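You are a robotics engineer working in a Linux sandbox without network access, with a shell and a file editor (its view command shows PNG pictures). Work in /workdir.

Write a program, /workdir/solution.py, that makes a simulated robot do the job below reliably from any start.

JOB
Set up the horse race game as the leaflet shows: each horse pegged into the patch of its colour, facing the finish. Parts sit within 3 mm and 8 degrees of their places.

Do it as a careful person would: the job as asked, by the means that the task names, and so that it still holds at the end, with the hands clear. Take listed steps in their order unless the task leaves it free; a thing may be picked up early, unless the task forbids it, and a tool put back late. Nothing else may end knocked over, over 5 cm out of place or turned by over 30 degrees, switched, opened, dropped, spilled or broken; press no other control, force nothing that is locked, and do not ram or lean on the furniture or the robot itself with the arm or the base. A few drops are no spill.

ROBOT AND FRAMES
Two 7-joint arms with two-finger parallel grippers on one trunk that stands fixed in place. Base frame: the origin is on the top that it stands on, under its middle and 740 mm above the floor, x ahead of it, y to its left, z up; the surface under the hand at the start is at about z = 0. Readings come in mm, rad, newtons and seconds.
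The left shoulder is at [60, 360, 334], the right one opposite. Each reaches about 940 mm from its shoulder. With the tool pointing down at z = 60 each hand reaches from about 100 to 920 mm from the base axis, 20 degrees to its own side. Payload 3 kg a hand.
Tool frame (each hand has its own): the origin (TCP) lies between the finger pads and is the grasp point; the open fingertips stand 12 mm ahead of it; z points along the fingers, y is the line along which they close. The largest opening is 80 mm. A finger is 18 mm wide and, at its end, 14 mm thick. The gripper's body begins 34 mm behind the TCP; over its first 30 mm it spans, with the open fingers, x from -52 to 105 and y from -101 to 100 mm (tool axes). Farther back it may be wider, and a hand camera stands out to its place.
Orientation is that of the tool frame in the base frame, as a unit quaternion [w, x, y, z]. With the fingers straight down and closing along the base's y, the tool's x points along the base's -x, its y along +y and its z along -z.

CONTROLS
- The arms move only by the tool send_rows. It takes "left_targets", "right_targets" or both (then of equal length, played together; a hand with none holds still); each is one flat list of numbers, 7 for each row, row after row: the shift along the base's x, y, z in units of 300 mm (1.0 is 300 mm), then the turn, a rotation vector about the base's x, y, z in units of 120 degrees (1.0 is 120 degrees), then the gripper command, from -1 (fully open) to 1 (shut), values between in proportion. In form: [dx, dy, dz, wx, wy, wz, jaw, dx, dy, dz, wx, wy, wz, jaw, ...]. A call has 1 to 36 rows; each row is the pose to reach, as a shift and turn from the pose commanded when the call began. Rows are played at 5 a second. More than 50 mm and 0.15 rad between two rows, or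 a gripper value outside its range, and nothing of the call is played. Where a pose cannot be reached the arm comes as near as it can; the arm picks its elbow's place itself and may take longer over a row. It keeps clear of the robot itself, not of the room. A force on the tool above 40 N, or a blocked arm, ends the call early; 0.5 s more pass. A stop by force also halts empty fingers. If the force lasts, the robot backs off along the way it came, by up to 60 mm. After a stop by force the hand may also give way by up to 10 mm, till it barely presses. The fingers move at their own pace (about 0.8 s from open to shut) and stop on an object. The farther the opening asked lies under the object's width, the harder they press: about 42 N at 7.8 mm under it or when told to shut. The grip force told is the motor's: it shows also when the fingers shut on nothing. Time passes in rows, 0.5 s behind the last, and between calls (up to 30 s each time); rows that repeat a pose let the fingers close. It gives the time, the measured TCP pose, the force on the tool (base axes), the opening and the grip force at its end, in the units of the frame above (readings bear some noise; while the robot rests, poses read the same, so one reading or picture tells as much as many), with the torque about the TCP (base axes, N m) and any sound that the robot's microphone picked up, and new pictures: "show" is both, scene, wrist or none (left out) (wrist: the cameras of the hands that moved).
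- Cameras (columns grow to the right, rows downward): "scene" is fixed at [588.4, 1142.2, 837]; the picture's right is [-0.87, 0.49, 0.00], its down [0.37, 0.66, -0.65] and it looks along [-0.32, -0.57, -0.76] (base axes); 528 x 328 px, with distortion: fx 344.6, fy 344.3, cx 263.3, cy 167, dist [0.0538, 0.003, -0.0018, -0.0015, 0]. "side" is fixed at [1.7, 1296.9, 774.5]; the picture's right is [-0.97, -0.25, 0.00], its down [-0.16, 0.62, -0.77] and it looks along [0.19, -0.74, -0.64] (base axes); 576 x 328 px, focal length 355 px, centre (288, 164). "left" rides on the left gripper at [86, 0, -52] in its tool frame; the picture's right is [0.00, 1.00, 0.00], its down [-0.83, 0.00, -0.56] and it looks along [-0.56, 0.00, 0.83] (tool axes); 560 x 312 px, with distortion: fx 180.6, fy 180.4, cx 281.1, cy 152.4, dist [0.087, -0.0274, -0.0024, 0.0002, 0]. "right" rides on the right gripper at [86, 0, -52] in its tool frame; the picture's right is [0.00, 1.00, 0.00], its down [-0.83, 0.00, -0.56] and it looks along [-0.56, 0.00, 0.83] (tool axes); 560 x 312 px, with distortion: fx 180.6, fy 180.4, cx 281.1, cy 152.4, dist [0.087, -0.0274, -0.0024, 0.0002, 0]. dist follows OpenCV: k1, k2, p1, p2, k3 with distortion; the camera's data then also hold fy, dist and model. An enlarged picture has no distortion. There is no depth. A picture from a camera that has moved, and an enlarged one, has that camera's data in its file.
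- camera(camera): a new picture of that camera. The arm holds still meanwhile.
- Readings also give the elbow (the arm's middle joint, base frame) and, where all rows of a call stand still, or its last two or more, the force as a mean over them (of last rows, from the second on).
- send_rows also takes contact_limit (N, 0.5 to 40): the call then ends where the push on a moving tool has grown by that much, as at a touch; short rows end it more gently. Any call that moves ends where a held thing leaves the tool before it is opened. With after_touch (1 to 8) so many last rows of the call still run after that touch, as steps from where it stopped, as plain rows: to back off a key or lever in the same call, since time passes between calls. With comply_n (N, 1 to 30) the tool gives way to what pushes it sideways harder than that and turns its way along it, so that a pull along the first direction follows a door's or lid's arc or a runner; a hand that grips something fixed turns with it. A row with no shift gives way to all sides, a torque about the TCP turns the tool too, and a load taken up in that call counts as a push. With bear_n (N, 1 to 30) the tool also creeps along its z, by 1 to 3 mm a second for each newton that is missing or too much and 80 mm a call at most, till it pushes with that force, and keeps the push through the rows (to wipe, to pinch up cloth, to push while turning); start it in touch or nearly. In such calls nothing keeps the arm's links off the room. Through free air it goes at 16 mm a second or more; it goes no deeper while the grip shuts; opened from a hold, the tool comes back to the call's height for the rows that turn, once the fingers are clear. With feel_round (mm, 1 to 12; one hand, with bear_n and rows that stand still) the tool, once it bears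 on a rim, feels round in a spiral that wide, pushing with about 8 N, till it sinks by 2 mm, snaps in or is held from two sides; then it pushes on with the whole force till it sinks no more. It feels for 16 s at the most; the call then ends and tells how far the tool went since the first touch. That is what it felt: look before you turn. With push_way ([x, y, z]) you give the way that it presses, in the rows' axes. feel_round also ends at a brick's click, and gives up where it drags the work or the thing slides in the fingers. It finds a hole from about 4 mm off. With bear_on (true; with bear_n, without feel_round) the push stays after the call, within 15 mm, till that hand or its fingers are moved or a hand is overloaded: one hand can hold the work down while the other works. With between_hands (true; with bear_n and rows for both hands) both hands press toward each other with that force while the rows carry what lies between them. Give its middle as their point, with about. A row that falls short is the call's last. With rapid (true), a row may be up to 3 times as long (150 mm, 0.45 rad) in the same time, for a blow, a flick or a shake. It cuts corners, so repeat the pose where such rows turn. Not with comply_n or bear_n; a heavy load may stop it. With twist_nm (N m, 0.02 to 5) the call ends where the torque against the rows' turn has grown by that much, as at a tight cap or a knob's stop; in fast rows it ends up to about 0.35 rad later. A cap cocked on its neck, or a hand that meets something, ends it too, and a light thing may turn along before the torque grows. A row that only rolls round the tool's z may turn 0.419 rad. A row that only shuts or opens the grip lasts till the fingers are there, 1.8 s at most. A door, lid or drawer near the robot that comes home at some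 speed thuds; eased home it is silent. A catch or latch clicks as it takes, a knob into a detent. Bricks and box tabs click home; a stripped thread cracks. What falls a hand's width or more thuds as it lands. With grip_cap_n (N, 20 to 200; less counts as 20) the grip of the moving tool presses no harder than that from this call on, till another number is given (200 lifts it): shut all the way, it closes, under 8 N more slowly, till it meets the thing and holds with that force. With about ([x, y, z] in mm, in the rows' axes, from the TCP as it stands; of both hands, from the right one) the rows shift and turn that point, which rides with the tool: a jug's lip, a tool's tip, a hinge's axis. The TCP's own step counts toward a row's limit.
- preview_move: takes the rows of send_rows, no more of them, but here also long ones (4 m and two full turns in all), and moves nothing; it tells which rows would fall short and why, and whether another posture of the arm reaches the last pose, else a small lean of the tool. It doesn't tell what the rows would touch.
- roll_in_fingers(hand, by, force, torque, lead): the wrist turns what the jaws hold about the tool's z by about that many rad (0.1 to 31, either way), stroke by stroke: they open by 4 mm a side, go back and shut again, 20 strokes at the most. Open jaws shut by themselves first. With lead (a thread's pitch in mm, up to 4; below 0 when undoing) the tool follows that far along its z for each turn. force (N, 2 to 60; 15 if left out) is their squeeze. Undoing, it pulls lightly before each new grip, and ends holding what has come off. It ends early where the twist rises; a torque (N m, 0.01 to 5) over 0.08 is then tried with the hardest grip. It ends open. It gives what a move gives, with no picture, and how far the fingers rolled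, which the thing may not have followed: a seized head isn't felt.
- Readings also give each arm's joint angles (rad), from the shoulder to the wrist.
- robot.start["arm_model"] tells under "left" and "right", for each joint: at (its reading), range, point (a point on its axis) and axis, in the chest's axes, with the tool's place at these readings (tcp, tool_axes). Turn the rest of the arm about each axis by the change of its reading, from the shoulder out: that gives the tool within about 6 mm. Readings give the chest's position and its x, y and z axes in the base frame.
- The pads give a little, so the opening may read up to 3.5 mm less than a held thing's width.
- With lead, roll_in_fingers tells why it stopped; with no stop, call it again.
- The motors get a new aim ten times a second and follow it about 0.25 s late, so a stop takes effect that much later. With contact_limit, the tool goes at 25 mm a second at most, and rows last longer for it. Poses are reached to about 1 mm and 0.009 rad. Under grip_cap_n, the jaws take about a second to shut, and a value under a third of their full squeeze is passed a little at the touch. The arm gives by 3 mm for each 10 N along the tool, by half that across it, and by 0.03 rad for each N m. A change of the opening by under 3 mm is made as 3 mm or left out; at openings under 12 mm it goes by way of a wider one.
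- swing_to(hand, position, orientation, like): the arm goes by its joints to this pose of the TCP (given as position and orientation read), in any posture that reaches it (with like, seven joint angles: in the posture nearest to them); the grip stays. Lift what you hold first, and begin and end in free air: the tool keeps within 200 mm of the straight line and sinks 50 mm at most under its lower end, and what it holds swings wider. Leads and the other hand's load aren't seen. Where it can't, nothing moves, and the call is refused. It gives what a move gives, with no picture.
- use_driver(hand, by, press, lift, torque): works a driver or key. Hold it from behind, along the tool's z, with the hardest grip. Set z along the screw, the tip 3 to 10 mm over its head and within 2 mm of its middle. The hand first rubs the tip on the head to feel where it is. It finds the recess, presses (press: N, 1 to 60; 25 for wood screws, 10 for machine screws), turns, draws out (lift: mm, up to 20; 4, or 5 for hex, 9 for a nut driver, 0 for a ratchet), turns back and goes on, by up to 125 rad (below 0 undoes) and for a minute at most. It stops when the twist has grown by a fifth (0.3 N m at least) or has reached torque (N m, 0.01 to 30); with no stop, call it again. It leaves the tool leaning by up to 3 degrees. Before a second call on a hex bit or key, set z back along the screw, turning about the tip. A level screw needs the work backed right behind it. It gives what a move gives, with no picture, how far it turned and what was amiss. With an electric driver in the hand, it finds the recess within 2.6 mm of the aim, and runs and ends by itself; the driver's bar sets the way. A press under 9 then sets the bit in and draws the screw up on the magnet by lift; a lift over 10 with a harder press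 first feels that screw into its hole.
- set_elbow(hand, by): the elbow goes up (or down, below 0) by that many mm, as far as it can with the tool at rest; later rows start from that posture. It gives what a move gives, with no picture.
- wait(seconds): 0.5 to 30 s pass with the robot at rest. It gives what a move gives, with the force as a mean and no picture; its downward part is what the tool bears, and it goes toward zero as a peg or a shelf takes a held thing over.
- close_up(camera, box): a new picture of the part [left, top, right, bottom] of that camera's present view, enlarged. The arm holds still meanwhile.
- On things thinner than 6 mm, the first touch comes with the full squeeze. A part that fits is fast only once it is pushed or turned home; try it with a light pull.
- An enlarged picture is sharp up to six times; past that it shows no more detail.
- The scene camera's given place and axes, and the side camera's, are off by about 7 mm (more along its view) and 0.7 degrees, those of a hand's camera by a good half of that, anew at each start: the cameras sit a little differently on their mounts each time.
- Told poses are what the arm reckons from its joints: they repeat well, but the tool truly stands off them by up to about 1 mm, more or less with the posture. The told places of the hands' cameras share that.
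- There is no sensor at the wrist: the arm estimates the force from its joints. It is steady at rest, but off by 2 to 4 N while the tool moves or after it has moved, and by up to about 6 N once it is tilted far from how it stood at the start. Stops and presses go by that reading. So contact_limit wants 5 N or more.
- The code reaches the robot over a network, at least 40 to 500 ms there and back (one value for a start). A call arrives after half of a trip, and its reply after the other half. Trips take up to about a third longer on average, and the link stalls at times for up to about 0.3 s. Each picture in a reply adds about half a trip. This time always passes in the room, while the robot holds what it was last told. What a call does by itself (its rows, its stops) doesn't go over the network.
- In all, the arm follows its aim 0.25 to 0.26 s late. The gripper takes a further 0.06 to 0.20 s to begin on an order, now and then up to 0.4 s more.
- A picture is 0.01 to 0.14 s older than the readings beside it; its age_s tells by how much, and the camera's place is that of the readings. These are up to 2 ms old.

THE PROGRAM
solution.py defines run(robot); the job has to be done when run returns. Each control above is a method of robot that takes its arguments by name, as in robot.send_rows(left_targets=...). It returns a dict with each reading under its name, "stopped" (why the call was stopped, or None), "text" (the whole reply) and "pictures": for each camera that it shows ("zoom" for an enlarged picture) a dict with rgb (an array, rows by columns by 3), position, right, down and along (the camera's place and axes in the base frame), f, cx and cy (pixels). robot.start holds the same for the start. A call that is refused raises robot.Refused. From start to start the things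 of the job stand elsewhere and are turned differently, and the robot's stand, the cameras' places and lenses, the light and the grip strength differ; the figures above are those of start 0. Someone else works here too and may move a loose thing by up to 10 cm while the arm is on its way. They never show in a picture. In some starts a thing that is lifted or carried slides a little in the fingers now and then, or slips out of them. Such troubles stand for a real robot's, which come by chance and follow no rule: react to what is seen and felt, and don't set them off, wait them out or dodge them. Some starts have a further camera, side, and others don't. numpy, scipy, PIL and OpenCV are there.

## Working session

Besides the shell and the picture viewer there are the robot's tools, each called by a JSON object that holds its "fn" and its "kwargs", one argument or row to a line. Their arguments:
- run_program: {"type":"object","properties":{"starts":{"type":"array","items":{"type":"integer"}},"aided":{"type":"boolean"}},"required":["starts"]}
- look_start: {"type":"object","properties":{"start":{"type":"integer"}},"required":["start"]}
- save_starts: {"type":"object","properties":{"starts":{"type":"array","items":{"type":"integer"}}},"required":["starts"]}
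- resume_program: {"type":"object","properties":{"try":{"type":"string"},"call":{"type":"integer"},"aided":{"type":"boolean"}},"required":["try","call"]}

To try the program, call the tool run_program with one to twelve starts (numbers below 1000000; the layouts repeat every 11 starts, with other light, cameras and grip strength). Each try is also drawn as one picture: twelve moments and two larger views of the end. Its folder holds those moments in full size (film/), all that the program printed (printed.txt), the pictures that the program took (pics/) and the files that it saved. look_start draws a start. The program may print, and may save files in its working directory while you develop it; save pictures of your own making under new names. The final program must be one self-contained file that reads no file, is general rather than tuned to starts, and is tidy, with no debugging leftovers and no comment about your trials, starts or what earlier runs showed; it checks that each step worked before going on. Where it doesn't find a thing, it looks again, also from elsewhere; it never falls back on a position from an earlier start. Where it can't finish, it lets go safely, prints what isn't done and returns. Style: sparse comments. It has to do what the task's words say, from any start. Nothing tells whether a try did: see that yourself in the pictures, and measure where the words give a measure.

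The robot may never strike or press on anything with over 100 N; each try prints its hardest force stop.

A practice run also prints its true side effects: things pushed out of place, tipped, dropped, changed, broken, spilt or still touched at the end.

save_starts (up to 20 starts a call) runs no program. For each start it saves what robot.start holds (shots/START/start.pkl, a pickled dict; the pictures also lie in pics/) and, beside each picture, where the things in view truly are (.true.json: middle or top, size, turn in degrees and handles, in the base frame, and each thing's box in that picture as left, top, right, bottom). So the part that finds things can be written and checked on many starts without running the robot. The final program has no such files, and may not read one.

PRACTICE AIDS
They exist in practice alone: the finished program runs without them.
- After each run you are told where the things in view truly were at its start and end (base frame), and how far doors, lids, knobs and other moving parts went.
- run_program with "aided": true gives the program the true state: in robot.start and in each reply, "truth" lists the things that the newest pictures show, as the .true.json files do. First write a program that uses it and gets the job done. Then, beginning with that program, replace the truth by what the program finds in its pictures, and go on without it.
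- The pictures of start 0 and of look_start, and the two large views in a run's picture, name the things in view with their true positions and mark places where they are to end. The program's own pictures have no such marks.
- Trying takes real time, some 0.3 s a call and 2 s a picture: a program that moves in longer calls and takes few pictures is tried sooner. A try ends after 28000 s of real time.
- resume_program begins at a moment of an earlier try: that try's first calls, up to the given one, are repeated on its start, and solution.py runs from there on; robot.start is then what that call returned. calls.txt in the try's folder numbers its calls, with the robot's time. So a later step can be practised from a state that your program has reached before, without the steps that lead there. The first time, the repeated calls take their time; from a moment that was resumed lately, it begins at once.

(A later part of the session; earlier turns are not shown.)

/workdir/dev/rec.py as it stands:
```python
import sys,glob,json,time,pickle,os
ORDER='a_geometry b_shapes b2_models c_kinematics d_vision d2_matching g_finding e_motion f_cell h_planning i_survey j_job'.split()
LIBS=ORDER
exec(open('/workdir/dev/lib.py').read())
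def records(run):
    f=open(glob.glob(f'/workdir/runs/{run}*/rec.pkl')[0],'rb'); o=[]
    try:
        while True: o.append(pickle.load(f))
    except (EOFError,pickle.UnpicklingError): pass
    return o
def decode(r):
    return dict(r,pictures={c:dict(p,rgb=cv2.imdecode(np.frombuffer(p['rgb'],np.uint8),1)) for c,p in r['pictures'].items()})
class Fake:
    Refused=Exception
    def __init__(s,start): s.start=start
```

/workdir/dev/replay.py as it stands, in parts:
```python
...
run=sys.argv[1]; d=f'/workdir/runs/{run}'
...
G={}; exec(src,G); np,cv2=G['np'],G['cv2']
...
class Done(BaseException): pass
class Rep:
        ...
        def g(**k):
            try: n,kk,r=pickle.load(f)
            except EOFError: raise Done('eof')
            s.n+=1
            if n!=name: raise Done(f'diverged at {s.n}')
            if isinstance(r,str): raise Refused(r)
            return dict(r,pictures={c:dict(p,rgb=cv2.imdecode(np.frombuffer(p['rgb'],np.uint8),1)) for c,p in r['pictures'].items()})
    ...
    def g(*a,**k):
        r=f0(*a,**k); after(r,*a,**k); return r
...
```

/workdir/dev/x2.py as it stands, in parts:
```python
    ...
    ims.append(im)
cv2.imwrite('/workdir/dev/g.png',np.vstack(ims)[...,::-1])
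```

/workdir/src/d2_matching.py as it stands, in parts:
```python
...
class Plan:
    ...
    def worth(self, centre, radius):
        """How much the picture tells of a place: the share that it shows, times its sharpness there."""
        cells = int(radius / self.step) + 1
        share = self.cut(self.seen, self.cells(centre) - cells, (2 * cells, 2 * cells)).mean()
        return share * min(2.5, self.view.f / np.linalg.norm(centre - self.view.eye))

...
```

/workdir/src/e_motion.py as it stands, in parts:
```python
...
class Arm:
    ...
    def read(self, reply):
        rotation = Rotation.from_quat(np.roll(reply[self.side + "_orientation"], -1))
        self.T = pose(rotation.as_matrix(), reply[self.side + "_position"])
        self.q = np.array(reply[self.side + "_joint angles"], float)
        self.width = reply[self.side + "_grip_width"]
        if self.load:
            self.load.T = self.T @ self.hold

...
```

View /workdir/runs/046_start1103/film.png

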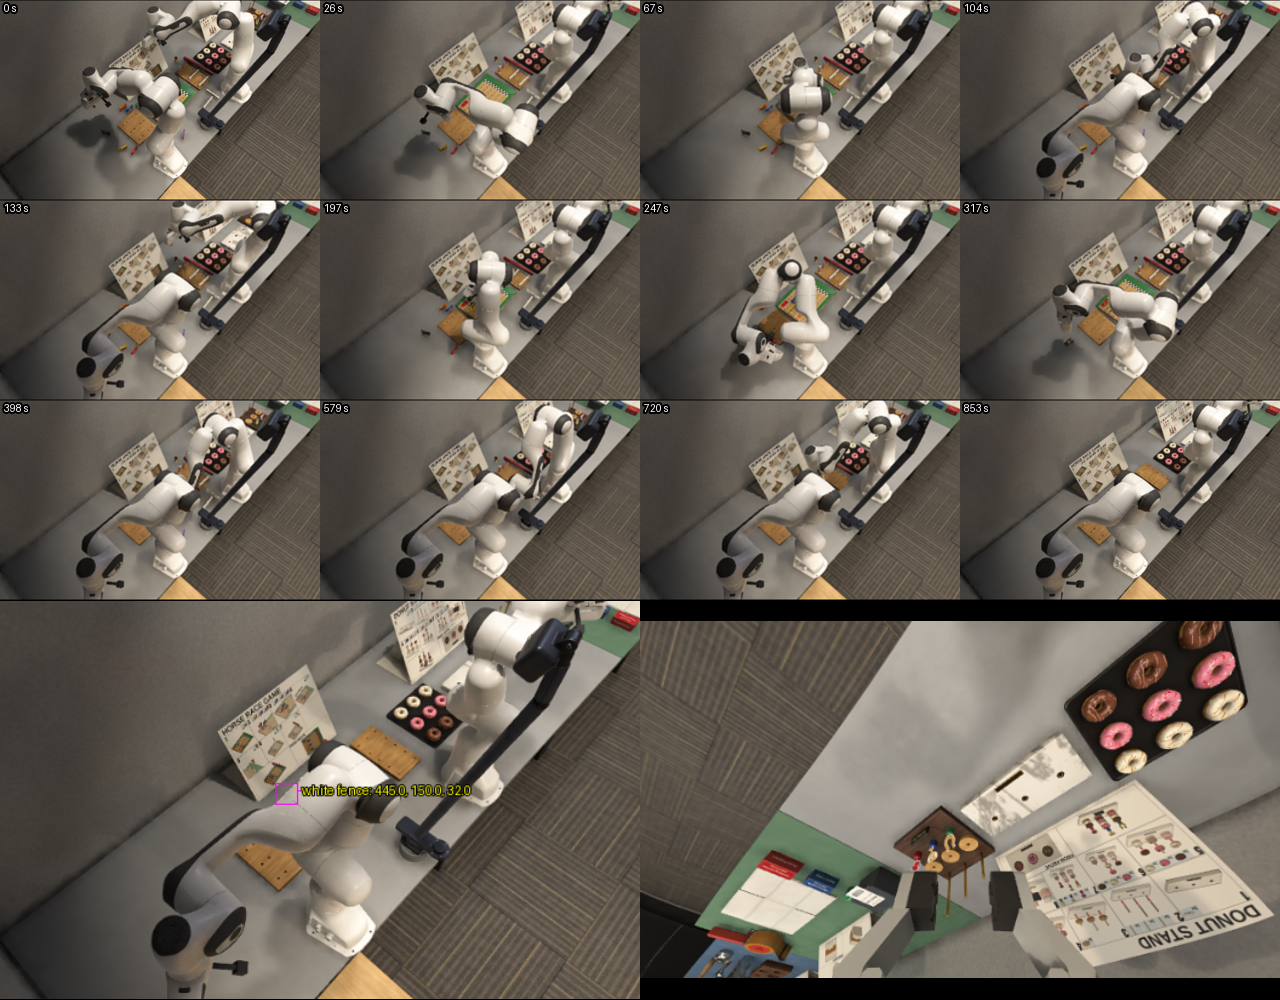

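```bash
cd /workdir; tail -24 runs/046_start1103/log.txt | cut -c1-140 | grep -v "seat .*horse"; echo; awk '$1>=270 && $1<=312' runs/046_start1109/log.txt | cut -c1-200; python - <<'E'
exec(open('/workdir/dev/st.py').read())
R=records('046_start1103'); print([n for n,e in enumerate(R) if n and e[0]=='close_up'][-8:])
R=records('046_start1104'); print([n for n,e in enumerate(R) if n and e[0]=='close_up'][:22])
E
cat src/g_finding.py
```

```text
 501  836.0  189     gauge 0.82 0.81 0.81 0.82 0.82 0.81 0.81 0.81 n8 0.82  [ 1.8 -0.   1.1] [-0.  -0.1  0.3] tilt 0.1 
 501  836.0  189     fit aim board 0.73 [-0.2 -0.2 -0.2  0.  -0.  -0. ] yaw -85.8 tilt 0.0 
 502  838.8  189    rows r 7 [287.6 -83.9 115.4] F [ 0.2 -0.7  1. ] w 16.0  the force on the tool changed by as much as was a
 503  838.8  190     gauge 0.73 0.45 0.48 0.60 0.77 0.57 0.47 n7 0.77  [ 1.8 -0.1  0.7] [-0.1 -0.1  0.4] tilt 0.1 
 503  838.8  190    INSERT True -0.7 [ 0.7  0.1 -0.8]
 506  841.5  190     seat beam True True 0.87 0.48 0.71 0.71 
 506  841.5  190 REVIEW
 511  843.9  190 tour [array([104.5,  27.5, 348.9])]
 511  843.9  190     fit review board 0.81 [ 0.6 -0.3  0.   0.  -0.  -0.1] yaw -85.8 tilt 0.0 
 511  843.9  192     seat fence True True 0.65 0.45 0.50 0.48 
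 511  843.9  192     seat fence True True 0.74 0.55 0.52 0.61 
 511  843.9  192     seat fence True True 0.75 0.36 0.37 0.35 
 511  843.9  192     seat fence True True 0.70 0.41 0.27 0.32 
 511  843.9  192     seat cup True True 0.63 0.18 
 511  843.9  192     seat post True True 0.74 0.64 
 511  843.9  192     seat post True True 0.68 0.55 
 511  843.9  192     seat beam True True 0.73 0.45 0.64 0.62 
 513  852.9  193 end

 270  453.5  118    rows l 7 [224.1 615.5  50.6] F [ 0.5 -0.5  0.2] w 7.6  the force on the tool changed by as much as was a
 271  453.5  119     gauge 0.58 0.44 0.47 0.51 0.57 0.57 0.59 n7 0.59  [ 0.2  0.4 -0.1] [-0.7 -0.1  0.2] tilt 0.2 
 271  453.5  119    INSERT True 0.4 [-0.2  0.5  0.4]
 274  456.2  119     seat fence True True 0.57 0.49 0.60 0.59 
 274  456.2  119 ===  fence [  24. -122.    0.]
 274  456.2  126  plan fence [269.2 202.   30. ] 7.7 [l c2.1 tilt30 roll0 at[26.  0. 29.] w8+14] [l c5.0 tilt30 roll-4 at[26.  0. 29.] w8+7]
 274  456.2  126   pick
 279  470.1  126     fit inspect fence 0.60 [-0.1  0.8  0.3  0.  -0.   0.1] yaw -90.0 tilt 0.0 
 279  470.1  126     fit inspect fence 0.13 [-2.4  3.4 -0.2 -0.   0.   1.8] yaw -88.6 tilt 0.0 
 279  470.1  126     FLIP fence ['inspect'] [221.3 205.1  29.8] [-0. -0. -1.]
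 281  474.8  126    closed True 7.6 8
 283  476.0  126     gauge 0.65 0.65 0.63 0.66 0.63 0.65 0.65 0.65 n8 0.66  [ 0.2 -0.4 -0.3] [-0.   0.1  0.1] tilt 0.2 
 283  476.0  127  plan fence [268.9 202.2  90.3] 5.0 [l c5.0 tilt30 roll-4 at[26.  0. 29.] w9+7]
 283  476.0  127   place
 284  476.0  127   REFUSED swing_to left [337.3 536.7 261.1] it found no way there; nothing moved
 287  483.2  127   REFUSED swing_to left [215.2 486.7 110.5] it found no way there; nothing moved
 291  486.8  127   REFUSED swing_to left [215.2 486.7 110.5] it found no way there; nothing moved
 293  486.8  128   REFUSED swing_to left [215.3 416.8 152.7] it found no way there; nothing moved
 296  489.0  128   REFUSED swing_to left [254.7 514.2 126.3] it found no way there; nothing moved
 301  494.4  128     gauge 0.63 0.63 0.64 0.63 0.64 0.63 0.64 0.63 n8 0.64  [ 0.4  0.3 -0.2] [-0.4 -0.1  0.1] tilt 3.5 
 301  494.4  128     fit aim board 0.56 [ 0.3 -0.2 -0.1 -0.1  0.  -0. ] yaw -92.9 tilt 0.1 
 303  497.5  129     gauge 0.58 0.59 0.62 0.59 0.62 0.60 0.61 0.60 n8 0.62  [0.4 0.1 0.1] [-0.2  0.   0.1] tilt 4.7 
 303  497.5  129     fit aim board 0.58 [-0.3  0.2  0.1 -0.1  0.   0. ] yaw -92.9 tilt 0.1 
 304  499.6  129    rows l 7 [216.4 487.2  60.1] F [0.  0.  0.2] w 7.6  the force on the tool changed by as much as was a
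 305  503.2  129    rows l 2 [215.8 486.6  50.5] F [ 0.9 -0.2  0. ] w 7.6  it sank and bears again, or is held from two side
 306  503.2  129     gauge 0.60 0.38 0.45 0.50 0.57 0.50 0.57 n7 0.60  [ 0.7  0.2 -0.7] [-0.1 -0.1  0.1] tilt 3.5 
 306  503.2  129    INSERT True 0.3 [-0.1 -0.2  0.1]
 309  505.9  129     seat fence True True 0.61 0.57 0.39 0.49 
 309  505.9  129 ===  cup [158.  18.   0.]
 309  505.9  132  plan cup [118.8 229.3  25. ] 1.5 [r c0.9 tilt30 roll0 at[-0.  0. 32.] w26+14] [r c0.6 tilt30 roll0 at[-0.  0. 32.] w26+7]
 309  505.9  132   pick
[499, 501, 503, 506, 508, 509, 510, 511]
[1, 6, 7, 8, 9, 11, 12, 13, 14, 15, 16, 18, 19, 20, 21, 22, 23, 25, 26, 28, 29, 30]


Find = namedtuple("Find", "score T")


def resting_poses(shape, floors):
    """The ways in which a shape may rest on floors at these heights, with its middle over the origin."""
    poses = []
    for roll, pitch, period in shape.stances:
        T = turn("x", roll) @ turn("y", pitch) @ shift(*-shape.centre)
        T = shift(z=-apply(T, shape.skin)[:, 2].min()) @ T
        heights = floors + [floor - PEG for floor in floors if floor and not roll and shape is not BEAM]
        count = max(1, round(period / min(15, 4.5 + 600 / shape.size)))
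        poses += [shift(z=z) @ turn("z", period * (k / count - .5)) @ T for z in heights for k in range(count)]
    return poses


def telling(plans, shape, centre, count):
    """The plans that tell most about a place, with their weights."""
    pairs = sorted(((plan.worth(centre, shape.size / 3), plan) for plan in plans), key=lambda pair: -pair[0])
    used = [pair for pair in pairs[:count] if pair[0] > .3 * pairs[0][0]]
    return [(worth / sum(worth for worth, _ in used), plan) for worth, plan in used]


def is_borne(shape, T, floors):
    """Whether a thing at T rests on the table or on one of the floors, without being sunk into one."""
    X = apply(T, shape.hull)
    gap = clearance(floors, X)
    return gap[shape.hull[:, 2] > -.5].min() > -3.5 and (X[:, 2].min() < 3 or gap[X[:, 2] < X[:, 2].min() + 1].min() < 1.5)


def rate(thing, T, used, reach):
    """The best place within reach of T over the level, by the thing's colours and outline."""
    step = used[0][1].step
    cells = int(reach / step)
    scores = sum(weight * np.tensordot([.5, 1.2], plan.scores(thing, T, cells), 1) for weight, plan in used)
    best = np.array(np.unravel_index(scores.argmax(), scores.shape))
    return Find(scores.max(), shift(*(best - cells) * step) @ T)


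def ranked(finds):
    return sorted(finds, key=lambda find: -find.score)


def distinct(shape, finds, gap, count):
    """The best finds that lie this far from each other."""
    kept = []
    for find in ranked(finds):
        if len(kept) < count and all(shape.offset(find.T, other.T) > gap for other in kept):
            kept.append(find)
    return kept


def match(thing, plans, eye, spot, floors):
    """Poses at which the thing's colours fit round a spot seen from eye, the best first."""
    shape, centre = thing.shape, np.append(spot, PLAN_LEVEL)
    used, found = telling(plans, shape, centre, 2), []
    heights = {round(box.centre[2] + box.extent[2]) for box in floors if box.distance(centre) < .6 * shape.size}
    for T in resting_poses(shape, [0] + sorted(heights)[-1:]) if used else ():
        rise = (apply(T, shape.centre)[2] - PLAN_LEVEL) / (eye[2] - PLAN_LEVEL)
        found.append(rate(thing, shift(*spot + (eye[:2] - spot) * rise) @ T, used, max(20, .2 * shape.size)))
    return [find for find in ranked(found)[:40] if not floors or is_borne(shape, find.T, floors)]


def headroom(shape, T, floors):
    """How far a thing at T can sink before it meets the table or a floor."""
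    X = apply(T, shape.hull)
    tops = [(floor.distance(X * [1, 1, 0] + Z_AXIS) < 0) * 2 * floor.half[2] for floor in floors]
    return (X[:, 2] - np.max(tops + [0 * X[:, 2]], 0)).min()


def tumble(thing, centre, plans, floors):
    """Poses at any tilt at which the thing's colours fit round a place, as of one that fell and leans on something."""
    shape, rng = thing.shape, np.random.default_rng(0)
    used, middle = telling(plans, shape, centre, 3), shift(*-shape.centre)
    levers = np.linalg.norm(np.cross(np.eye(3), shape.hi - shape.lo), axis=1) / 2
    finds = []
    for R in Rotation.random(1200, random_state=rng).as_matrix() if used else ():
        T, ray = pose(R, centre) @ middle, used[0][1].view.eye - centre
        if np.ptp(apply(T, shape.hull)[:, 2]) < 105:
            T = shift(*-headroom(shape, T, floors) * ray / ray[2]) @ T
            finds.append(rate(thing, T, used, max(20, .2 * shape.size)))
    for spread in (8, 6, 4, 3, 2, 1.5):
        finds = distinct(shape, finds, 1.5 * spread, 8)
        for T, jolt in itertools.product([find.T for find in finds], spread * rng.normal(size=(20, 4))):
            T = shift(z=.6 * jolt[3]) @ T @ inv(middle) @ twist(np.r_[0, 0, 0, jolt[:3] / levers]) @ middle
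            finds.append(rate(thing, shift(z=max(0, -PEG - headroom(shape, T, floors))) @ T, used, 4 + 2 * spread))
    return distinct(shape, finds, 5, 6)


def judge(thing, T, plans, blockers, give=.02):
    """Fits the thing to the pictures from T on, and tells how well its edges and colours are borne out."""
    shape, edges, colours = thing.shape, 0, 0
    used = telling(plans, shape, apply(T, shape.centre), 3)
    views, spreads = [plan.view for _, plan in used], [spread for spread in (6, 4, 2.5, 1.5, .8) if spread <= 1.5 * plans[0].step]
    fitted, _ = refine(shape, T, views, on_level(shape, T, give), None, spreads, blockers, 250)
    T = right_way_up(shape, fitted, views, blockers)
    for weight, plan in used:
        own, support = refine(shape, T, [plan.view], (1, 1, .5, .5, .5, 1), None, (.7, .4), blockers, 300)
        edges += weight * support
        colours += weight * plan.scores(thing, own, 1)[0].max()
    floats = T is not fitted and not is_borne(shape, T, blockers)
    return Find(edges + .5 * colours - .2 * floats, own if len(used) == 1 else T)


def search(thing, plans, floors=(), blockers=(), spots=5):
    """Where the thing may be, the likeliest place first."""
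    shape, tried, rough = thing.shape, [], []
    for plan in plans:
        plan.maps.pop(thing.colour, None)
    peaks = sorted(((*peak, plan.view.eye) for plan in plans for peak in plan.peaks(thing)), key=lambda peak: -peak[0])
    for strength, spot, eye in peaks:
        is_new = all(np.linalg.norm(spot - other) > max(16, .16 * shape.size) for other in tried)
        if len(tried) < spots and strength > .25 * peaks[0][0] and is_new:
            tried.append(spot)
            rough += match(thing, plans, eye, spot, floors)[:10]
    rough, corners, starts = ranked(rough), shape.corners(), []
    for score, T in rough:
        gaps = [np.abs(apply(T, corners) - apply(other, corners)).max() for other in starts]
        nearby = sum(np.linalg.norm(apply(T - other, shape.centre)) < 30 for other in starts)
        if score > .45 * rough[0][0] and min(gaps, default=99) > 8 and nearby < 4:
            starts.append(T)
    return ranked(judge(thing, T, plans, blockers) for T in starts[:4 + spots])
```

```bash
cd /workdir; cat > dev/y3.py <<'E'
exec(open('/workdir/dev/st.py').read())
ims=[]
for run,ns in(('046_start1103',(508,509,510,511)),('046_start1104',(6,7,8,9,11,12,13,14))):
    R=records(run)
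    for n in ns:
        im=decode(R[n][2])['pictures']['zoom']['rgb'].copy(); cv2.putText(im,f'{run[-4:]} {n}',(3,15),0,.5,(255,255,0),1); ims.append(im)
cv2.imwrite('/workdir/dev/g.png',cv2.resize(np.vstack([np.hstack(ims[i:i+4]) for i in range(0,len(ims),4)]),None,fx=.8,fy=.8,interpolation=cv2.INTER_AREA)[...,::-1])
E
python dev/y3.py; cat dev/replay.py; grep -h "search board\|glimpse\|^ *[0-9]* *[0-9.]* *[0-9]* board" runs/046_*/log.txt runs/04[0-2]_*/log.txt | cut -c17-80 | grep "search board" | awk '{print $3}' | tr -d '[(,' | tr '\n' ' '
```

```text
import sys,pickle,glob,os,time
os.environ['OMP_NUM_THREADS']='1'
run=sys.argv[1]; d=f'/workdir/runs/{run}'
src=open(d+'/solution.py').read().split('# DEV')[0]
G={}; exec(src,G); np,cv2=G['np'],G['cv2']
f=open(d+'/rec.pkl','rb')
class Refused(Exception): pass
class Done(BaseException): pass
class Rep:
    def __init__(s): s.start=pickle.load(f); s.Refused=Refused; s.n=0
    def __getattr__(s,name):
        def g(**k):
            try: n,kk,r=pickle.load(f)
            except EOFError: raise Done('eof')
            s.n+=1
            if n!=name: raise Done(f'diverged at {s.n}')
            if isinstance(r,str): raise Refused(r)
            return dict(r,pictures={c:dict(p,rgb=cv2.imdecode(np.frombuffer(p['rgb'],np.uint8),1)) for c,p in r['pictures'].items()})
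        return g
R=Rep(); os.makedirs('/workdir/dev/samples',exist_ok=True); out=open(f'/workdir/dev/samples/{run}.pkl','wb')
V=G['View']; init=V.__init__; count=[0]
def init2(s,picture,cast=1,mount=G['EYE'],blockers=()):
    init(s,picture,cast,mount,blockers); s.args=(picture,cast)
V.__init__=init2
def solid(b): return ('box',b.T,b.half) if hasattr(b,'half') else ('ball',b.centre,b.extent)
def view(v):
    if getattr(v,'key',None) is None:
        v.key=count[0]; count[0]+=1; p,cast=v.args
        pickle.dump(('view',v.key,dict(p,rgb=cv2.imencode('.png',p['rgb'])[1].tobytes()),cast,G['inv'](v.told)@v.T,[solid(b) for b in v.blockers]),out)
    return v.key
def note(ctx,cell,part,T,views):
    if T is not None and part.name in('fence','post','beam') and views:
        pickle.dump((ctx,R.n,part.name,T,[view(v) for v in views],[solid(b) for b in cell.obstructions(part)]),out)
def wrap(name,after):
    f0=G[name]
    def g(*a,**k):
        r=f0(*a,**k); after(r,*a,**k); return r
    G[name]=g
wrap('inspect',lambda r,arm,part:note('inspect',arm.cell,part,r[1],[r[0]]))
wrap('gauge',lambda r,arm,v,**k:note('gauge',arm.cell,arm.load,v.tool@arm.hold,[v]))
wrap('check_seat',lambda r,c,p,seat,vs:r and note('seat',c,p,p.T,vs))
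wrap('take_stock',lambda r,c,vs,*a:[note('stock',c,p,p.T,vs) for p in c.loose()])
try: G['run'](R)
except Done as e: print(run,e)
print(run,'calls',R.n)
0.67 0.64 1.01 0.97 1.09 0.99 0.78 0.42 0.59 0.39 0.59 0.48 0.61 0.9 0.57 0.59 0.59 0.89 0.57 0.6 1.01 0.88 1.01 1.06 0.98 0.94 0.84 0.81 0.96 0.83 0.84 0.69 1.03 0.95 0.63 0.86 1.09 0.63 0.95 1.09 0.6 0.55 0.59 0.54 0.78 0.64 0.9 0.78 0.96 1.09 0.99 1.09 0.95 1.02 0.97 1.14 1.06 0.86 0.89 1.1 0.98 0.98 0.49 0.97 0.97 0.99 0.79 0.94 0.91 0.99 0.92 1.06 0.87 0.93 0.83 0.93 0.51 0.82 0.92 0.64 0.93 1.05 0.87 0.81 0.8 0.5 1.01 1.03 
```

View /workdir/dev/g.png

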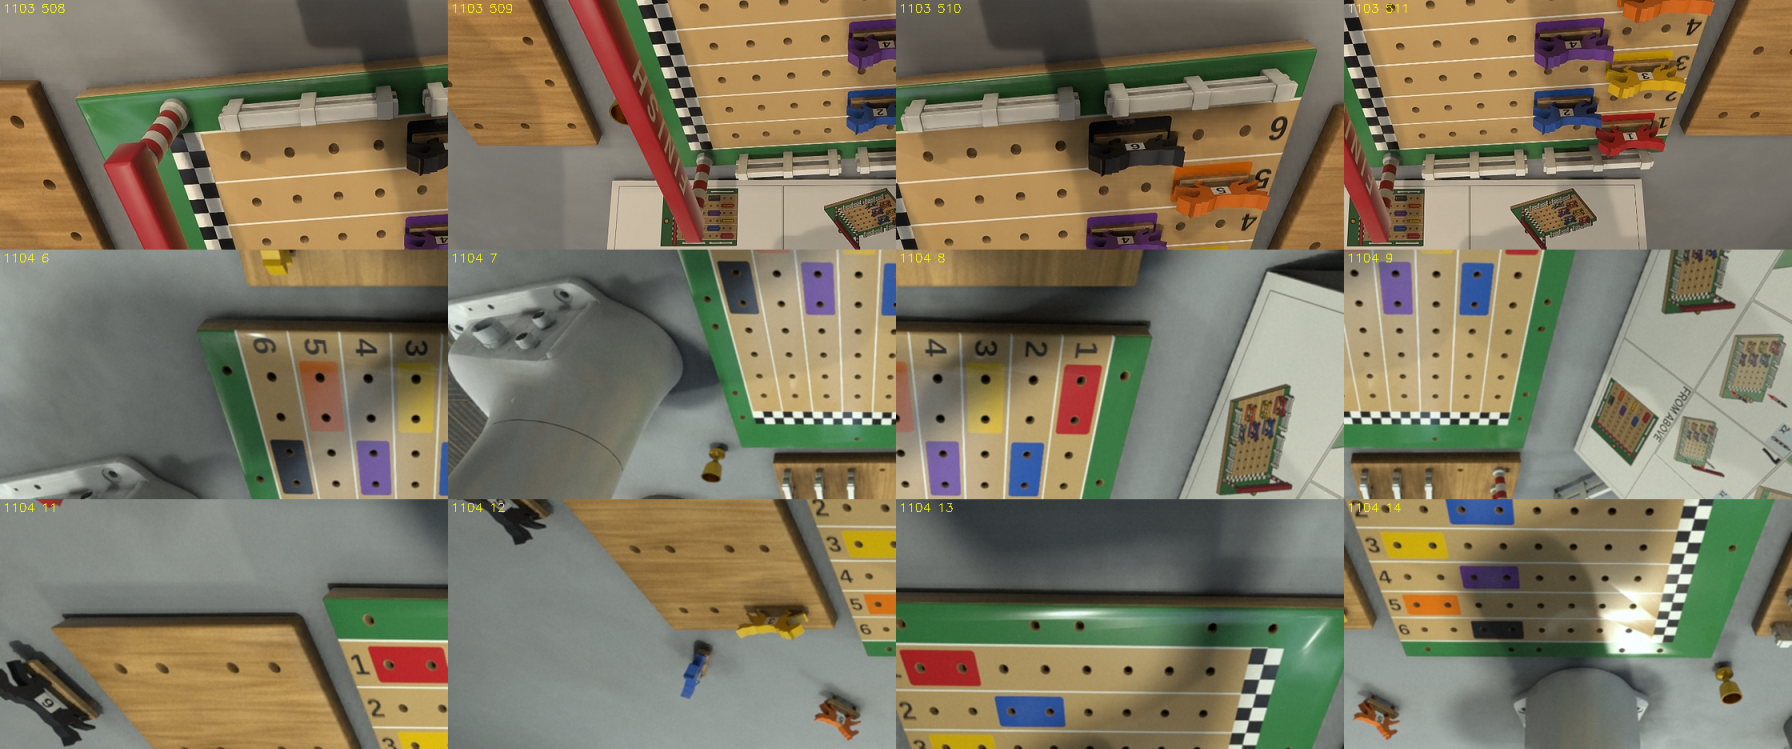

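```bash
cd /workdir; cat > dev/y4.py <<'E'
import sys,pickle,glob,os,time
os.environ['OMP_NUM_THREADS']='1'
run=sys.argv[1]; d=f'/workdir/runs/{run}'
exec(open('/workdir/dev/replay.py').read().split('R=Rep()')[0].split("run=sys.argv[1]; d=f'/workdir/runs/{run}'")[1])
R=Rep(); np.set_printoptions(precision=1,suppress=True,linewidth=200)
L=G['lock_on_board']; S=G['search']; C=G['calibrate']; inside=[0]; out=[]
def lock(v,T):
    r=L(v,T); out.append(('c' if inside[0] else 'L')+f'{r[1]:.2f}'); return r
def cal(*a):
    inside[0]=1; r=C(*a); inside[0]=0; out.append('ok' if r else 'FAIL'); return r
def search(th,plans,*a,**k):
    if th.name!='board': raise Done('')
    r=S(th,plans,*a,**k); ds=G['distinct'](G['BOARD'],r,30,2)
    o='|S'
    for sc,T in ds:
        v=max(plans,key=lambda p:p.worth(T[:3,3],G['BOARD'].size/3)).view
        o+=f' {sc:.2f}/{L(v,T)[1]:.2f}@{T[0,3]:.0f},{T[1,3]:.0f}'
    out.append(o); return r
G.update(lock_on_board=lock,search=search,calibrate=cal)
try: G['run'](R)
except Done as e: pass
print(run,' '.join(out))
E
ls -d runs/046_* runs/042_* | sed 's/runs\///' | timeout 570 xargs -P2 -n1 python dev/y4.py 2>&1 | cut -c1-400
```

```text
042_start1001 |S 0.99/0.67@314,472 0.54/0.47@314,472 |S 0.79/0.57@324,471 0.44/0.34@324,472 c0.61 c0.61 c0.66 ok c0.77 c0.72 c0.71 ok
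042_start1000 |S 0.49/0.35@320,204 0.43/0.32@318,-158 |S 0.97/0.61@321,-30 0.55/0.38@322,-29 |S 0.97/0.63@309,-29 0.61/0.63@309,3 c0.80 c0.80 c0.75 c0.77 ok c0.82 c0.73 c0.74 ok
042_start991 |S 0.91/0.55@366,273 0.56/0.39@366,273 |S 0.99/0.68@361,273 0.49/0.31@361,273 c0.68 c0.72 c0.80 ok c0.81 c0.82 c0.80 ok
042_start992 |S 0.92/0.66@318,179 0.55/0.42@319,154 |S 1.06/0.69@338,178 0.59/0.43@338,180 c0.71 c0.75 c0.77 c0.83 ok c0.87 c0.82 c0.79 ok
042_start993 |S 0.87/0.54@342,49 0.56/0.35@329,248 |S 0.93/0.60@336,35 0.51/0.32@336,36 c0.67 c0.73 c0.65 c0.71 ok c0.81 c0.74 c0.75 ok
042_start994 |S 0.83/0.53@313,375 0.54/0.54@313,340 |S 0.93/0.67@312,386 0.57/0.67@311,355 c0.68 c0.70 c0.77 ok c0.84 c0.75 c0.79 ok
042_start995 |S 0.51/0.45@342,339 0.51/0.44@342,337 |S 0.82/0.52@346,379 0.49/0.35@346,356 |S 0.92/0.68@345,384 0.58/0.67@346,352 c0.70 c0.73 c0.81 ok c0.80 c0.71 c0.75 ok
042_start996 |S 0.64/0.64@320,242 0.53/0.41@319,217 |S 0.93/0.60@311,279 0.57/0.40@312,279 |S 1.05/0.70@321,265 0.65/0.70@320,233 c0.72 c0.74 ok c0.62 c0.58 c0.64 ok
042_start998 |S 0.80/0.67@325,-492 0.62/0.47@324,-492 |S 0.50/0.72@343,-477 0.40/0.72@351,-484 L0.72 c0.76 c0.73 c0.71 c0.84 ok c0.83 c0.86 c0.87 ok
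042_start997 |S 0.87/0.56@325,386 0.54/0.36@325,387 |S 0.81/0.63@338,381 0.43/0.33@339,382 c0.67 c0.68 c0.76 ok c0.67 c0.54 c0.60 ok
042_start999 |S 1.01/0.69@328,472 0.57/0.45@328,471 |S 1.03/0.71@333,479 0.53/0.45@333,479 c0.75 c0.75 c0.79 ok c0.86 c0.80 c0.80 ok
046_start1100 |S 0.67/0.61@340,439 0.47/0.39@341,437 |S 0.64/0.53@324,481 0.47/0.33@312,209 |S 1.01/0.67@320,469 0.53/0.43@320,469 c0.70 c0.70 c0.75 ok c0.87 c0.82 c0.84 ok
046_start1101 |S 0.97/0.64@374,277 0.58/0.45@374,276 |S 1.09/0.72@362,276 0.59/0.44@362,278 c0.72 c0.75 c0.81 ok c0.77 c0.77 c0.73 ok
046_start1102 |S 0.99/0.67@339,209 0.67/0.47@339,215 |S 0.78/0.52@338,172 0.47/0.33@338,172 c0.54 c0.58 c0.66 c0.69 ok c0.79 c0.71 c0.65 ok
046_start1103 |S 0.42/0.31@329,-214 0.40/0.28@331,-215 |S 0.59/0.38@322,233 0.44/0.26@318,229 |S 0.39/0.23@282,219 0.38/0.27@284,218 |S 0.59/0.39@322,234 0.45/0.26@318,228 |S 0.48/0.29@318,227 0.32/0.16@319,231 L0.29 L0.16 |S 0.61/0.59@328,43 0.39/0.37@329,42 c0.60 c0.79 c0.60 c0.69 ok c0.87 c0.86 c0.84 ok
046_start1105 |S 1.01/0.69@336,381 0.59/0.48@336,381 |S 0.88/0.82@347,389 0.50/0.44@346,390 c0.82 c0.83 c0.87 ok c0.83 c0.74 c0.78 ok
046_start1106 |S 1.01/0.66@353,261 0.68/0.66@352,229 |S 1.06/0.70@326,273 0.54/0.43@326,274 c0.71 c0.73 ok c0.78 c0.77 c0.74 ok
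Setback: the board was not found
046_start1104 |S 0.90/0.54@313,384 0.61/0.54@312,351 |S 0.57/0.59@306,388 0.33/0.29@307,385 L0.59 L0.29 |S 0.59/0.58@313,392 0.36/0.29@313,394 L0.58 L0.29 |S 0.59/0.58@313,386 0.36/0.29@313,393 L0.58 L0.29 |S 0.89/0.53@313,384 0.62/0.53@312,351 |S 0.57/0.60@306,388 0.33/0.28@307,385 L0.60 L0.28 |S 0.60/0.58@313,392 0.36/0.29@314,394 c0.61 c0.62 c0.69 ok c0.84 c0.77 c0.82 ok
046_start1107 |S 0.98/0.63@331,376 0.53/0.37@330,376 |S 0.94/0.65@338,374 0.56/0.65@338,343 c0.67 c0.70 c0.79 ok c0.85 c0.79 c0.82 ok
046_start1108 |S 0.84/0.62@349,-515 0.62/0.42@351,-509 |S 0.81/0.80@347,-499 0.67/0.51@347,-499 c0.77 c0.74 c0.78 c0.85 ok c0.63 c0.54 c0.63 ok
046_start1109 |S 0.96/0.67@340,473 0.51/0.43@340,473 |S 0.83/0.50@344,478 0.45/0.32@344,481 c0.57 c0.58 c0.59 ok c0.78 c0.73 c0.70 ok
046_start1110 |S 0.84/0.59@314,-41 0.52/0.36@314,-41 |S 0.69/0.54@313,-26 0.38/0.32@313,-21 c0.76 c0.77 c0.71 c0.72 ok c0.75 c0.66 c0.68 ok
```

```bash
cd /workdir; awk '$1>=447 && $1<=530' runs/046_start1105/log.txt | grep -v "seat .*horse\|seat fence\|===" | cut -c1-170 | head -50; cat src/d2_matching.py | sed -n 1,110p
```

```text
 447  822.6  177 tour [array([551. , 272.7, 349.4])]
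 447  822.6  177     fit review board 0.81 [ 0.   1.   0.  -0.   0.   0.2] yaw -88.2 tilt 0.0 
 447  822.6  179     seat cup True True 0.66 0.58 
 447  822.6  179     seat post True True 0.75 0.53 
 447  822.6  182  plan post [242.6 236.3  63.2] 0.7 [r c0.2 tilt13 roll1 at[-0.  0. 57.] w14+14] [r c0.5 tilt30 roll0 at[-0.  0. 57.] w14+7]
 447  822.6  182   pick
 455  845.1  182     fit inspect post 0.37 [ 1.9  0.2 -0.   0.1  0.1 -3.1] yaw -39.6 tilt 42.7 
 455  845.1  182 HUNT post
 460  849.6  183 tour [array([415.5, 337.3, 373. ])]
 467  861.9  183 tour [array([113.7, 135.6, 372.8])]
 467  861.9  184     seat post False False 0.00 0.00 
 467  861.9  184    search post [(0.4, 212, -97, 8), (0.37, 212, -93, 8), (0.29, 210, -94, 8), (0.28, 211, -89, 8), (0.21, 234, -24, 48)]
 467  861.9  193    tumbled post [(0.28, 224, -42, 28, 46), (0.27, 221, -48, 24, 45), (0.27, 236, -13, 50, 45), (0.27, 222, -45, 26, 45)]
 467  861.9  193 stock; missing ['post'] True
 499  909.3  195 tour [array([ 330. , -182.1,  351.4]), array([330.3, 983.4, 349.2]), array([329.8, 616.6, 349.9]), array([282.2, 772.3, 371. ])]
 499  909.3  197     seat post True True 0.50 0.39 
 499  909.3  197 stock; missing [] True
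 499  909.3  197  found post [467.7 270.5  60. ] tilt 0 0 
 499  909.3  197  plan beam [323.2   6.3  13. ] 1.6 [l c0.6 tilt0 roll0 at[-55.   0.  18.] w16+14] [l c0.1 tilt0 roll0 at[-55.   0.  18.] w16+7]
 499  909.3  197   pick
 504  920.7  197     fit inspect beam 0.89 [ 1.   0.2 -0.5 -0.   0.1 -0.1] yaw 2.3 tilt 0.1 
 506  926.1  197    closed True 16.1 16
 508  927.5  197     gauge 0.83 0.85 0.86 0.86 0.86 0.85 0.84 0.84 n8 0.86  [-0.3 -0.2  0.8] [-0.   0.2 -0.1] tilt 0.4 
 508  927.5  197  plan beam [324.9   6.2  71.4] 0.1 [l c0.1 tilt0 roll-0 at[-55.   0.  19.] w17+7]
 508  927.5  197   place
 512  936.0  198     gauge 0.81 0.81 0.79 0.81 0.81 0.81 0.81 0.81 n8 0.81  [-0.2 -0.   0.1] [-0.  -0.1 -0.2] tilt 0.2 
 512  936.0  198     fit aim board 0.73 [ 0.3  1.5 -0.1 -0.1  0.   0.2] yaw -88.1 tilt 0.1 
 514  939.8  198     gauge 0.81 0.81 0.80 0.81 0.80 0.81 0.81 0.81 n8 0.81  [-0.1 -0.   0.5] [-0.   0.  -0.2] tilt 0.3 
 514  939.8  198     fit aim board 0.77 [ 0.3  0.3  0.  -0.1 -0.   0. ] yaw -88.1 tilt 0.1 
 515  943.1  198    rows l 7 [400.8 269.3 115. ] F [ 0.7  1.1 -0.3] w 16.1  the force on the tool changed by as much as was a
 516  943.1  199     gauge 0.80 0.35 0.51 0.67 0.73 0.52 0.49 n7 0.80  [-0.1 -0.1  0.5] [-0.   0.  -0.1] tilt 0.2 
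 516  943.1  199    INSERT True -0.0 [-0.2 -0.3 -0.8]
 519  946.6  199     seat beam True True 0.90 0.58 0.75 0.75 
 519  946.6  199 REVIEW
 524  949.5  199 tour [array([551.2, 375. , 349.6])]
 524  949.5  199     fit review board 0.80 [-0.4 -0.9  0.  -0.   0.  -0. ] yaw -88.2 tilt 0.0 
 524  949.5  201     seat cup True True 0.59 0.23 
 524  949.5  201     seat post True True 0.79 0.66 
 524  949.5  201     seat post True True 0.74 0.60 
 524  949.5  201     seat beam True True 0.78 0.56 0.67 0.74 
 525  957.9  201 end


# ---------------------------------------------------------------- finding things by their colours

# Hue and its tolerance in degrees, least and most saturation.
HUES = {"red": (1, 10, .38, 2), "orange": (21.5, 5.5, .56, 2), "wood": (33, 6, .27, .72), "yellow": (43.5, 6, .56, 2),
        "gold": (39, 10, .62, 2), "green": (128, 25, .2, 2), "blue": (222, 16, .33, 2), "purple": (273, 20, .22, 2)}
PLAN_LEVEL, UNSEEN = 20, .25


def disc(radius):
    return cv2.getStructuringElement(cv2.MORPH_ELLIPSE, (2 * int(max(1, round(radius))) + 1,) * 2)


def grain(image, scale):
    """Edges as a field of vectors at twice their angle, so that a dark and a light side count alike."""
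    image = image.reshape(*image.shape[:2], -1)
    slope = (np.gradient(image, axis=0) + 1j * np.gradient(image, axis=1)) ** 2
    field = slope.mean(2) / (np.abs(slope).mean(2) + scale ** 2)
    return np.dstack([field.real, field.imag]).astype(np.float32)


class Plan:
    """A picture laid flat on a level plane, as a map for each colour."""

    def __init__(self, view, lo, hi, step, blockers=(), known=()):
        self.view, self.lo, self.step, self.known, self.maps = view, np.array(lo, float), step, known, {}
        xs, ys = (np.arange(a, b, step) for a, b in zip(lo, hi))
        X = lattice(xs, ys, [PLAN_LEVEL]).reshape(len(xs), len(ys), 3)
        uv = view.project(X)
        self.rgb = view.sample(view.rgb, uv)
        self.hue, self.saturation, self.value = cv2.split(cv2.cvtColor(self.rgb, cv2.COLOR_RGB2HSV))
        ground = view.eye + (X[::2, ::2] - view.eye) * (view.eye[2] - 4) / (view.eye[2] - PLAN_LEVEL)
        self.seen = cv2.resize(view.shows(ground, blockers).astype(np.float32), self.hue.shape[::-1])
        self.grain = grain(view.sample(view.tone, uv), .07) * self.seen[..., None]

    def cells(self, X):
        eye = self.view.eye
        flat = eye + (X - eye) * ((eye[2] - PLAN_LEVEL) / np.maximum(eye[2] - X[..., 2:], 20))
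        return np.rint((flat[..., :2] - self.lo) / self.step).astype(int)

    def likeness(self, colour):
        if colour in HUES:
            hue, tolerance, least, most = HUES[colour]
            off = (self.hue - hue + 180) % 360 - 180
            return (np.exp(-np.abs(off / tolerance) ** 3 / 2) * ramp(self.saturation, least - .1, least + .1)
                    * ramp(self.saturation, most + .08, most - .08) * ramp(self.value, 15, 35))
        level = self.rgb[..., 1].clip(0, 255)
        ground = cv2.medianBlur(level.astype(np.uint8), int(75 / self.step) | 1)
        contrast = (level + 5) / (ground + 5.0)
        return (ramp(contrast, 1.12, 1.45) if colour == "white" else ramp(contrast, .72, .48)) * ramp(self.saturation, .38, .24)

    def map(self, colour):
        """How like the colour each cell is, leaving out what the known things account for."""
        if colour not in self.maps:
            taken = np.zeros(self.hue.shape, np.uint8)
            for thing in self.known:
                cells = self.cells(apply(thing.T, thing.shape.skin[thing.colours == colour]))
                cells = cells[((cells >= 0) & (cells < taken.shape)).all(1)]
                taken[cells[:, 0], cells[:, 1]] = 1
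            taken = cv2.dilate(taken, disc(6 / self.step))
            self.maps[colour] = (self.likeness(colour) * (1 - taken) * self.seen).astype(np.float32)
        return self.maps[colour]

    def cut(self, image, corner, size):
        offset = np.float32([[1, 0, -corner[1]], [0, 1, -corner[0]]])
        return cv2.warpAffine(image, offset, (int(size[1]), int(size[0])), flags=cv2.INTER_NEAREST)

    def scores(self, thing, T, reach):
        """How well the thing's colours and its outline fit, for each shift of T by up to reach cells."""
        shape, eye = thing.shape, apply(inv(T), self.view.eye)
        front = np.flatnonzero(shape.normals @ (eye - shape.centre) > 0)
        front = front[np.argsort(shape.skin[front] @ (eye - shape.centre))]
        cells, border = self.cells(apply(T, shape.skin[front])), 3
        corner = cells.min(0) - border
        cells, size = cells - corner, cells.max(0) - corner + border + 1
        nearest = np.full(size, -1)
        nearest[cells[:, 0], cells[:, 1]] = front
        body = cv2.morphologyEx((nearest >= 0).astype(np.float32), cv2.MORPH_CLOSE, disc(1))
        surround, palette = cv2.dilate(body, disc(border)) - body, thing.palette[nearest]
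        weight = (nearest >= 0) * (palette >= 0) * (.25 + (shape.normals[nearest] @ T[2, :3]).clip(0))
        outline = grain(cv2.GaussianBlur(body, (3, 3), 0), .4)
        window = corner - reach, size + 2 * reach
        colours, unseen = 0, UNSEEN * (1 - self.cut(self.seen, *window))
        for index, colour in enumerate(thing.shades):
            stencil = weight * (palette == index) / (weight.sum() + 1e-6) - (colour == thing.colour) * .6 * surround / surround.sum()
            colours += cv2.matchTemplate(self.cut(self.map(colour), *window) + unseen, stencil.astype(np.float32), cv2.TM_CCORR)
        edges = cv2.matchTemplate(self.cut(self.grain, *window), outline, cv2.TM_CCORR)
        return np.array([colours, edges / np.linalg.norm(outline, axis=2).sum()])

    def worth(self, centre, radius):
        """How much the picture tells of a place: the share that it shows, times its sharpness there."""
        cells = int(radius / self.step) + 1
        share = self.cut(self.seen, self.cells(centre) - cells, (2 * cells, 2 * cells)).mean()
        return share * min(2.5, self.view.f / np.linalg.norm(centre - self.view.eye))

    def peaks(self, thing):
        """Spots where the thing's colour stands out in a streak of about its size."""
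        _, width, length = np.sort(thing.shape.hi - thing.shape.lo) / (2 * self.step)
        image = cv2.resize(self.map(thing.colour), None, fx=.5, fy=.5, interpolation=cv2.INTER_AREA)
        half, blur, best = int(max(.5 * length, 1.2 * width)) + 2, width / 6 + .5, 0
        u, v = np.mgrid[-half:half + 1, -half:half + 1]
        for a in np.linspace(0, np.pi, int(4 + .6 * length / blur), endpoint=False):
            along, across = u * np.cos(a) + v * np.sin(a), v * np.cos(a) - u * np.sin(a)
            middle, flanks = (np.exp(-((np.abs(across) - aside) / blur) ** 2 / 2) * (np.abs(along) < .42 * length)
                              for aside in (0, .75 * width + 1.5))
            kernel = middle / middle.sum() - flanks / flanks.sum()
            best = np.maximum(best, cv2.filter2D(image, -1, kernel, borderType=cv2.BORDER_CONSTANT))
        cells = np.argwhere((best == cv2.dilate(best, np.ones((7, 7)))) & (best > .07))
        return [(best[tuple(cell)], self.lo + (2 * cell + .5) * self.step) for cell in cells]
```

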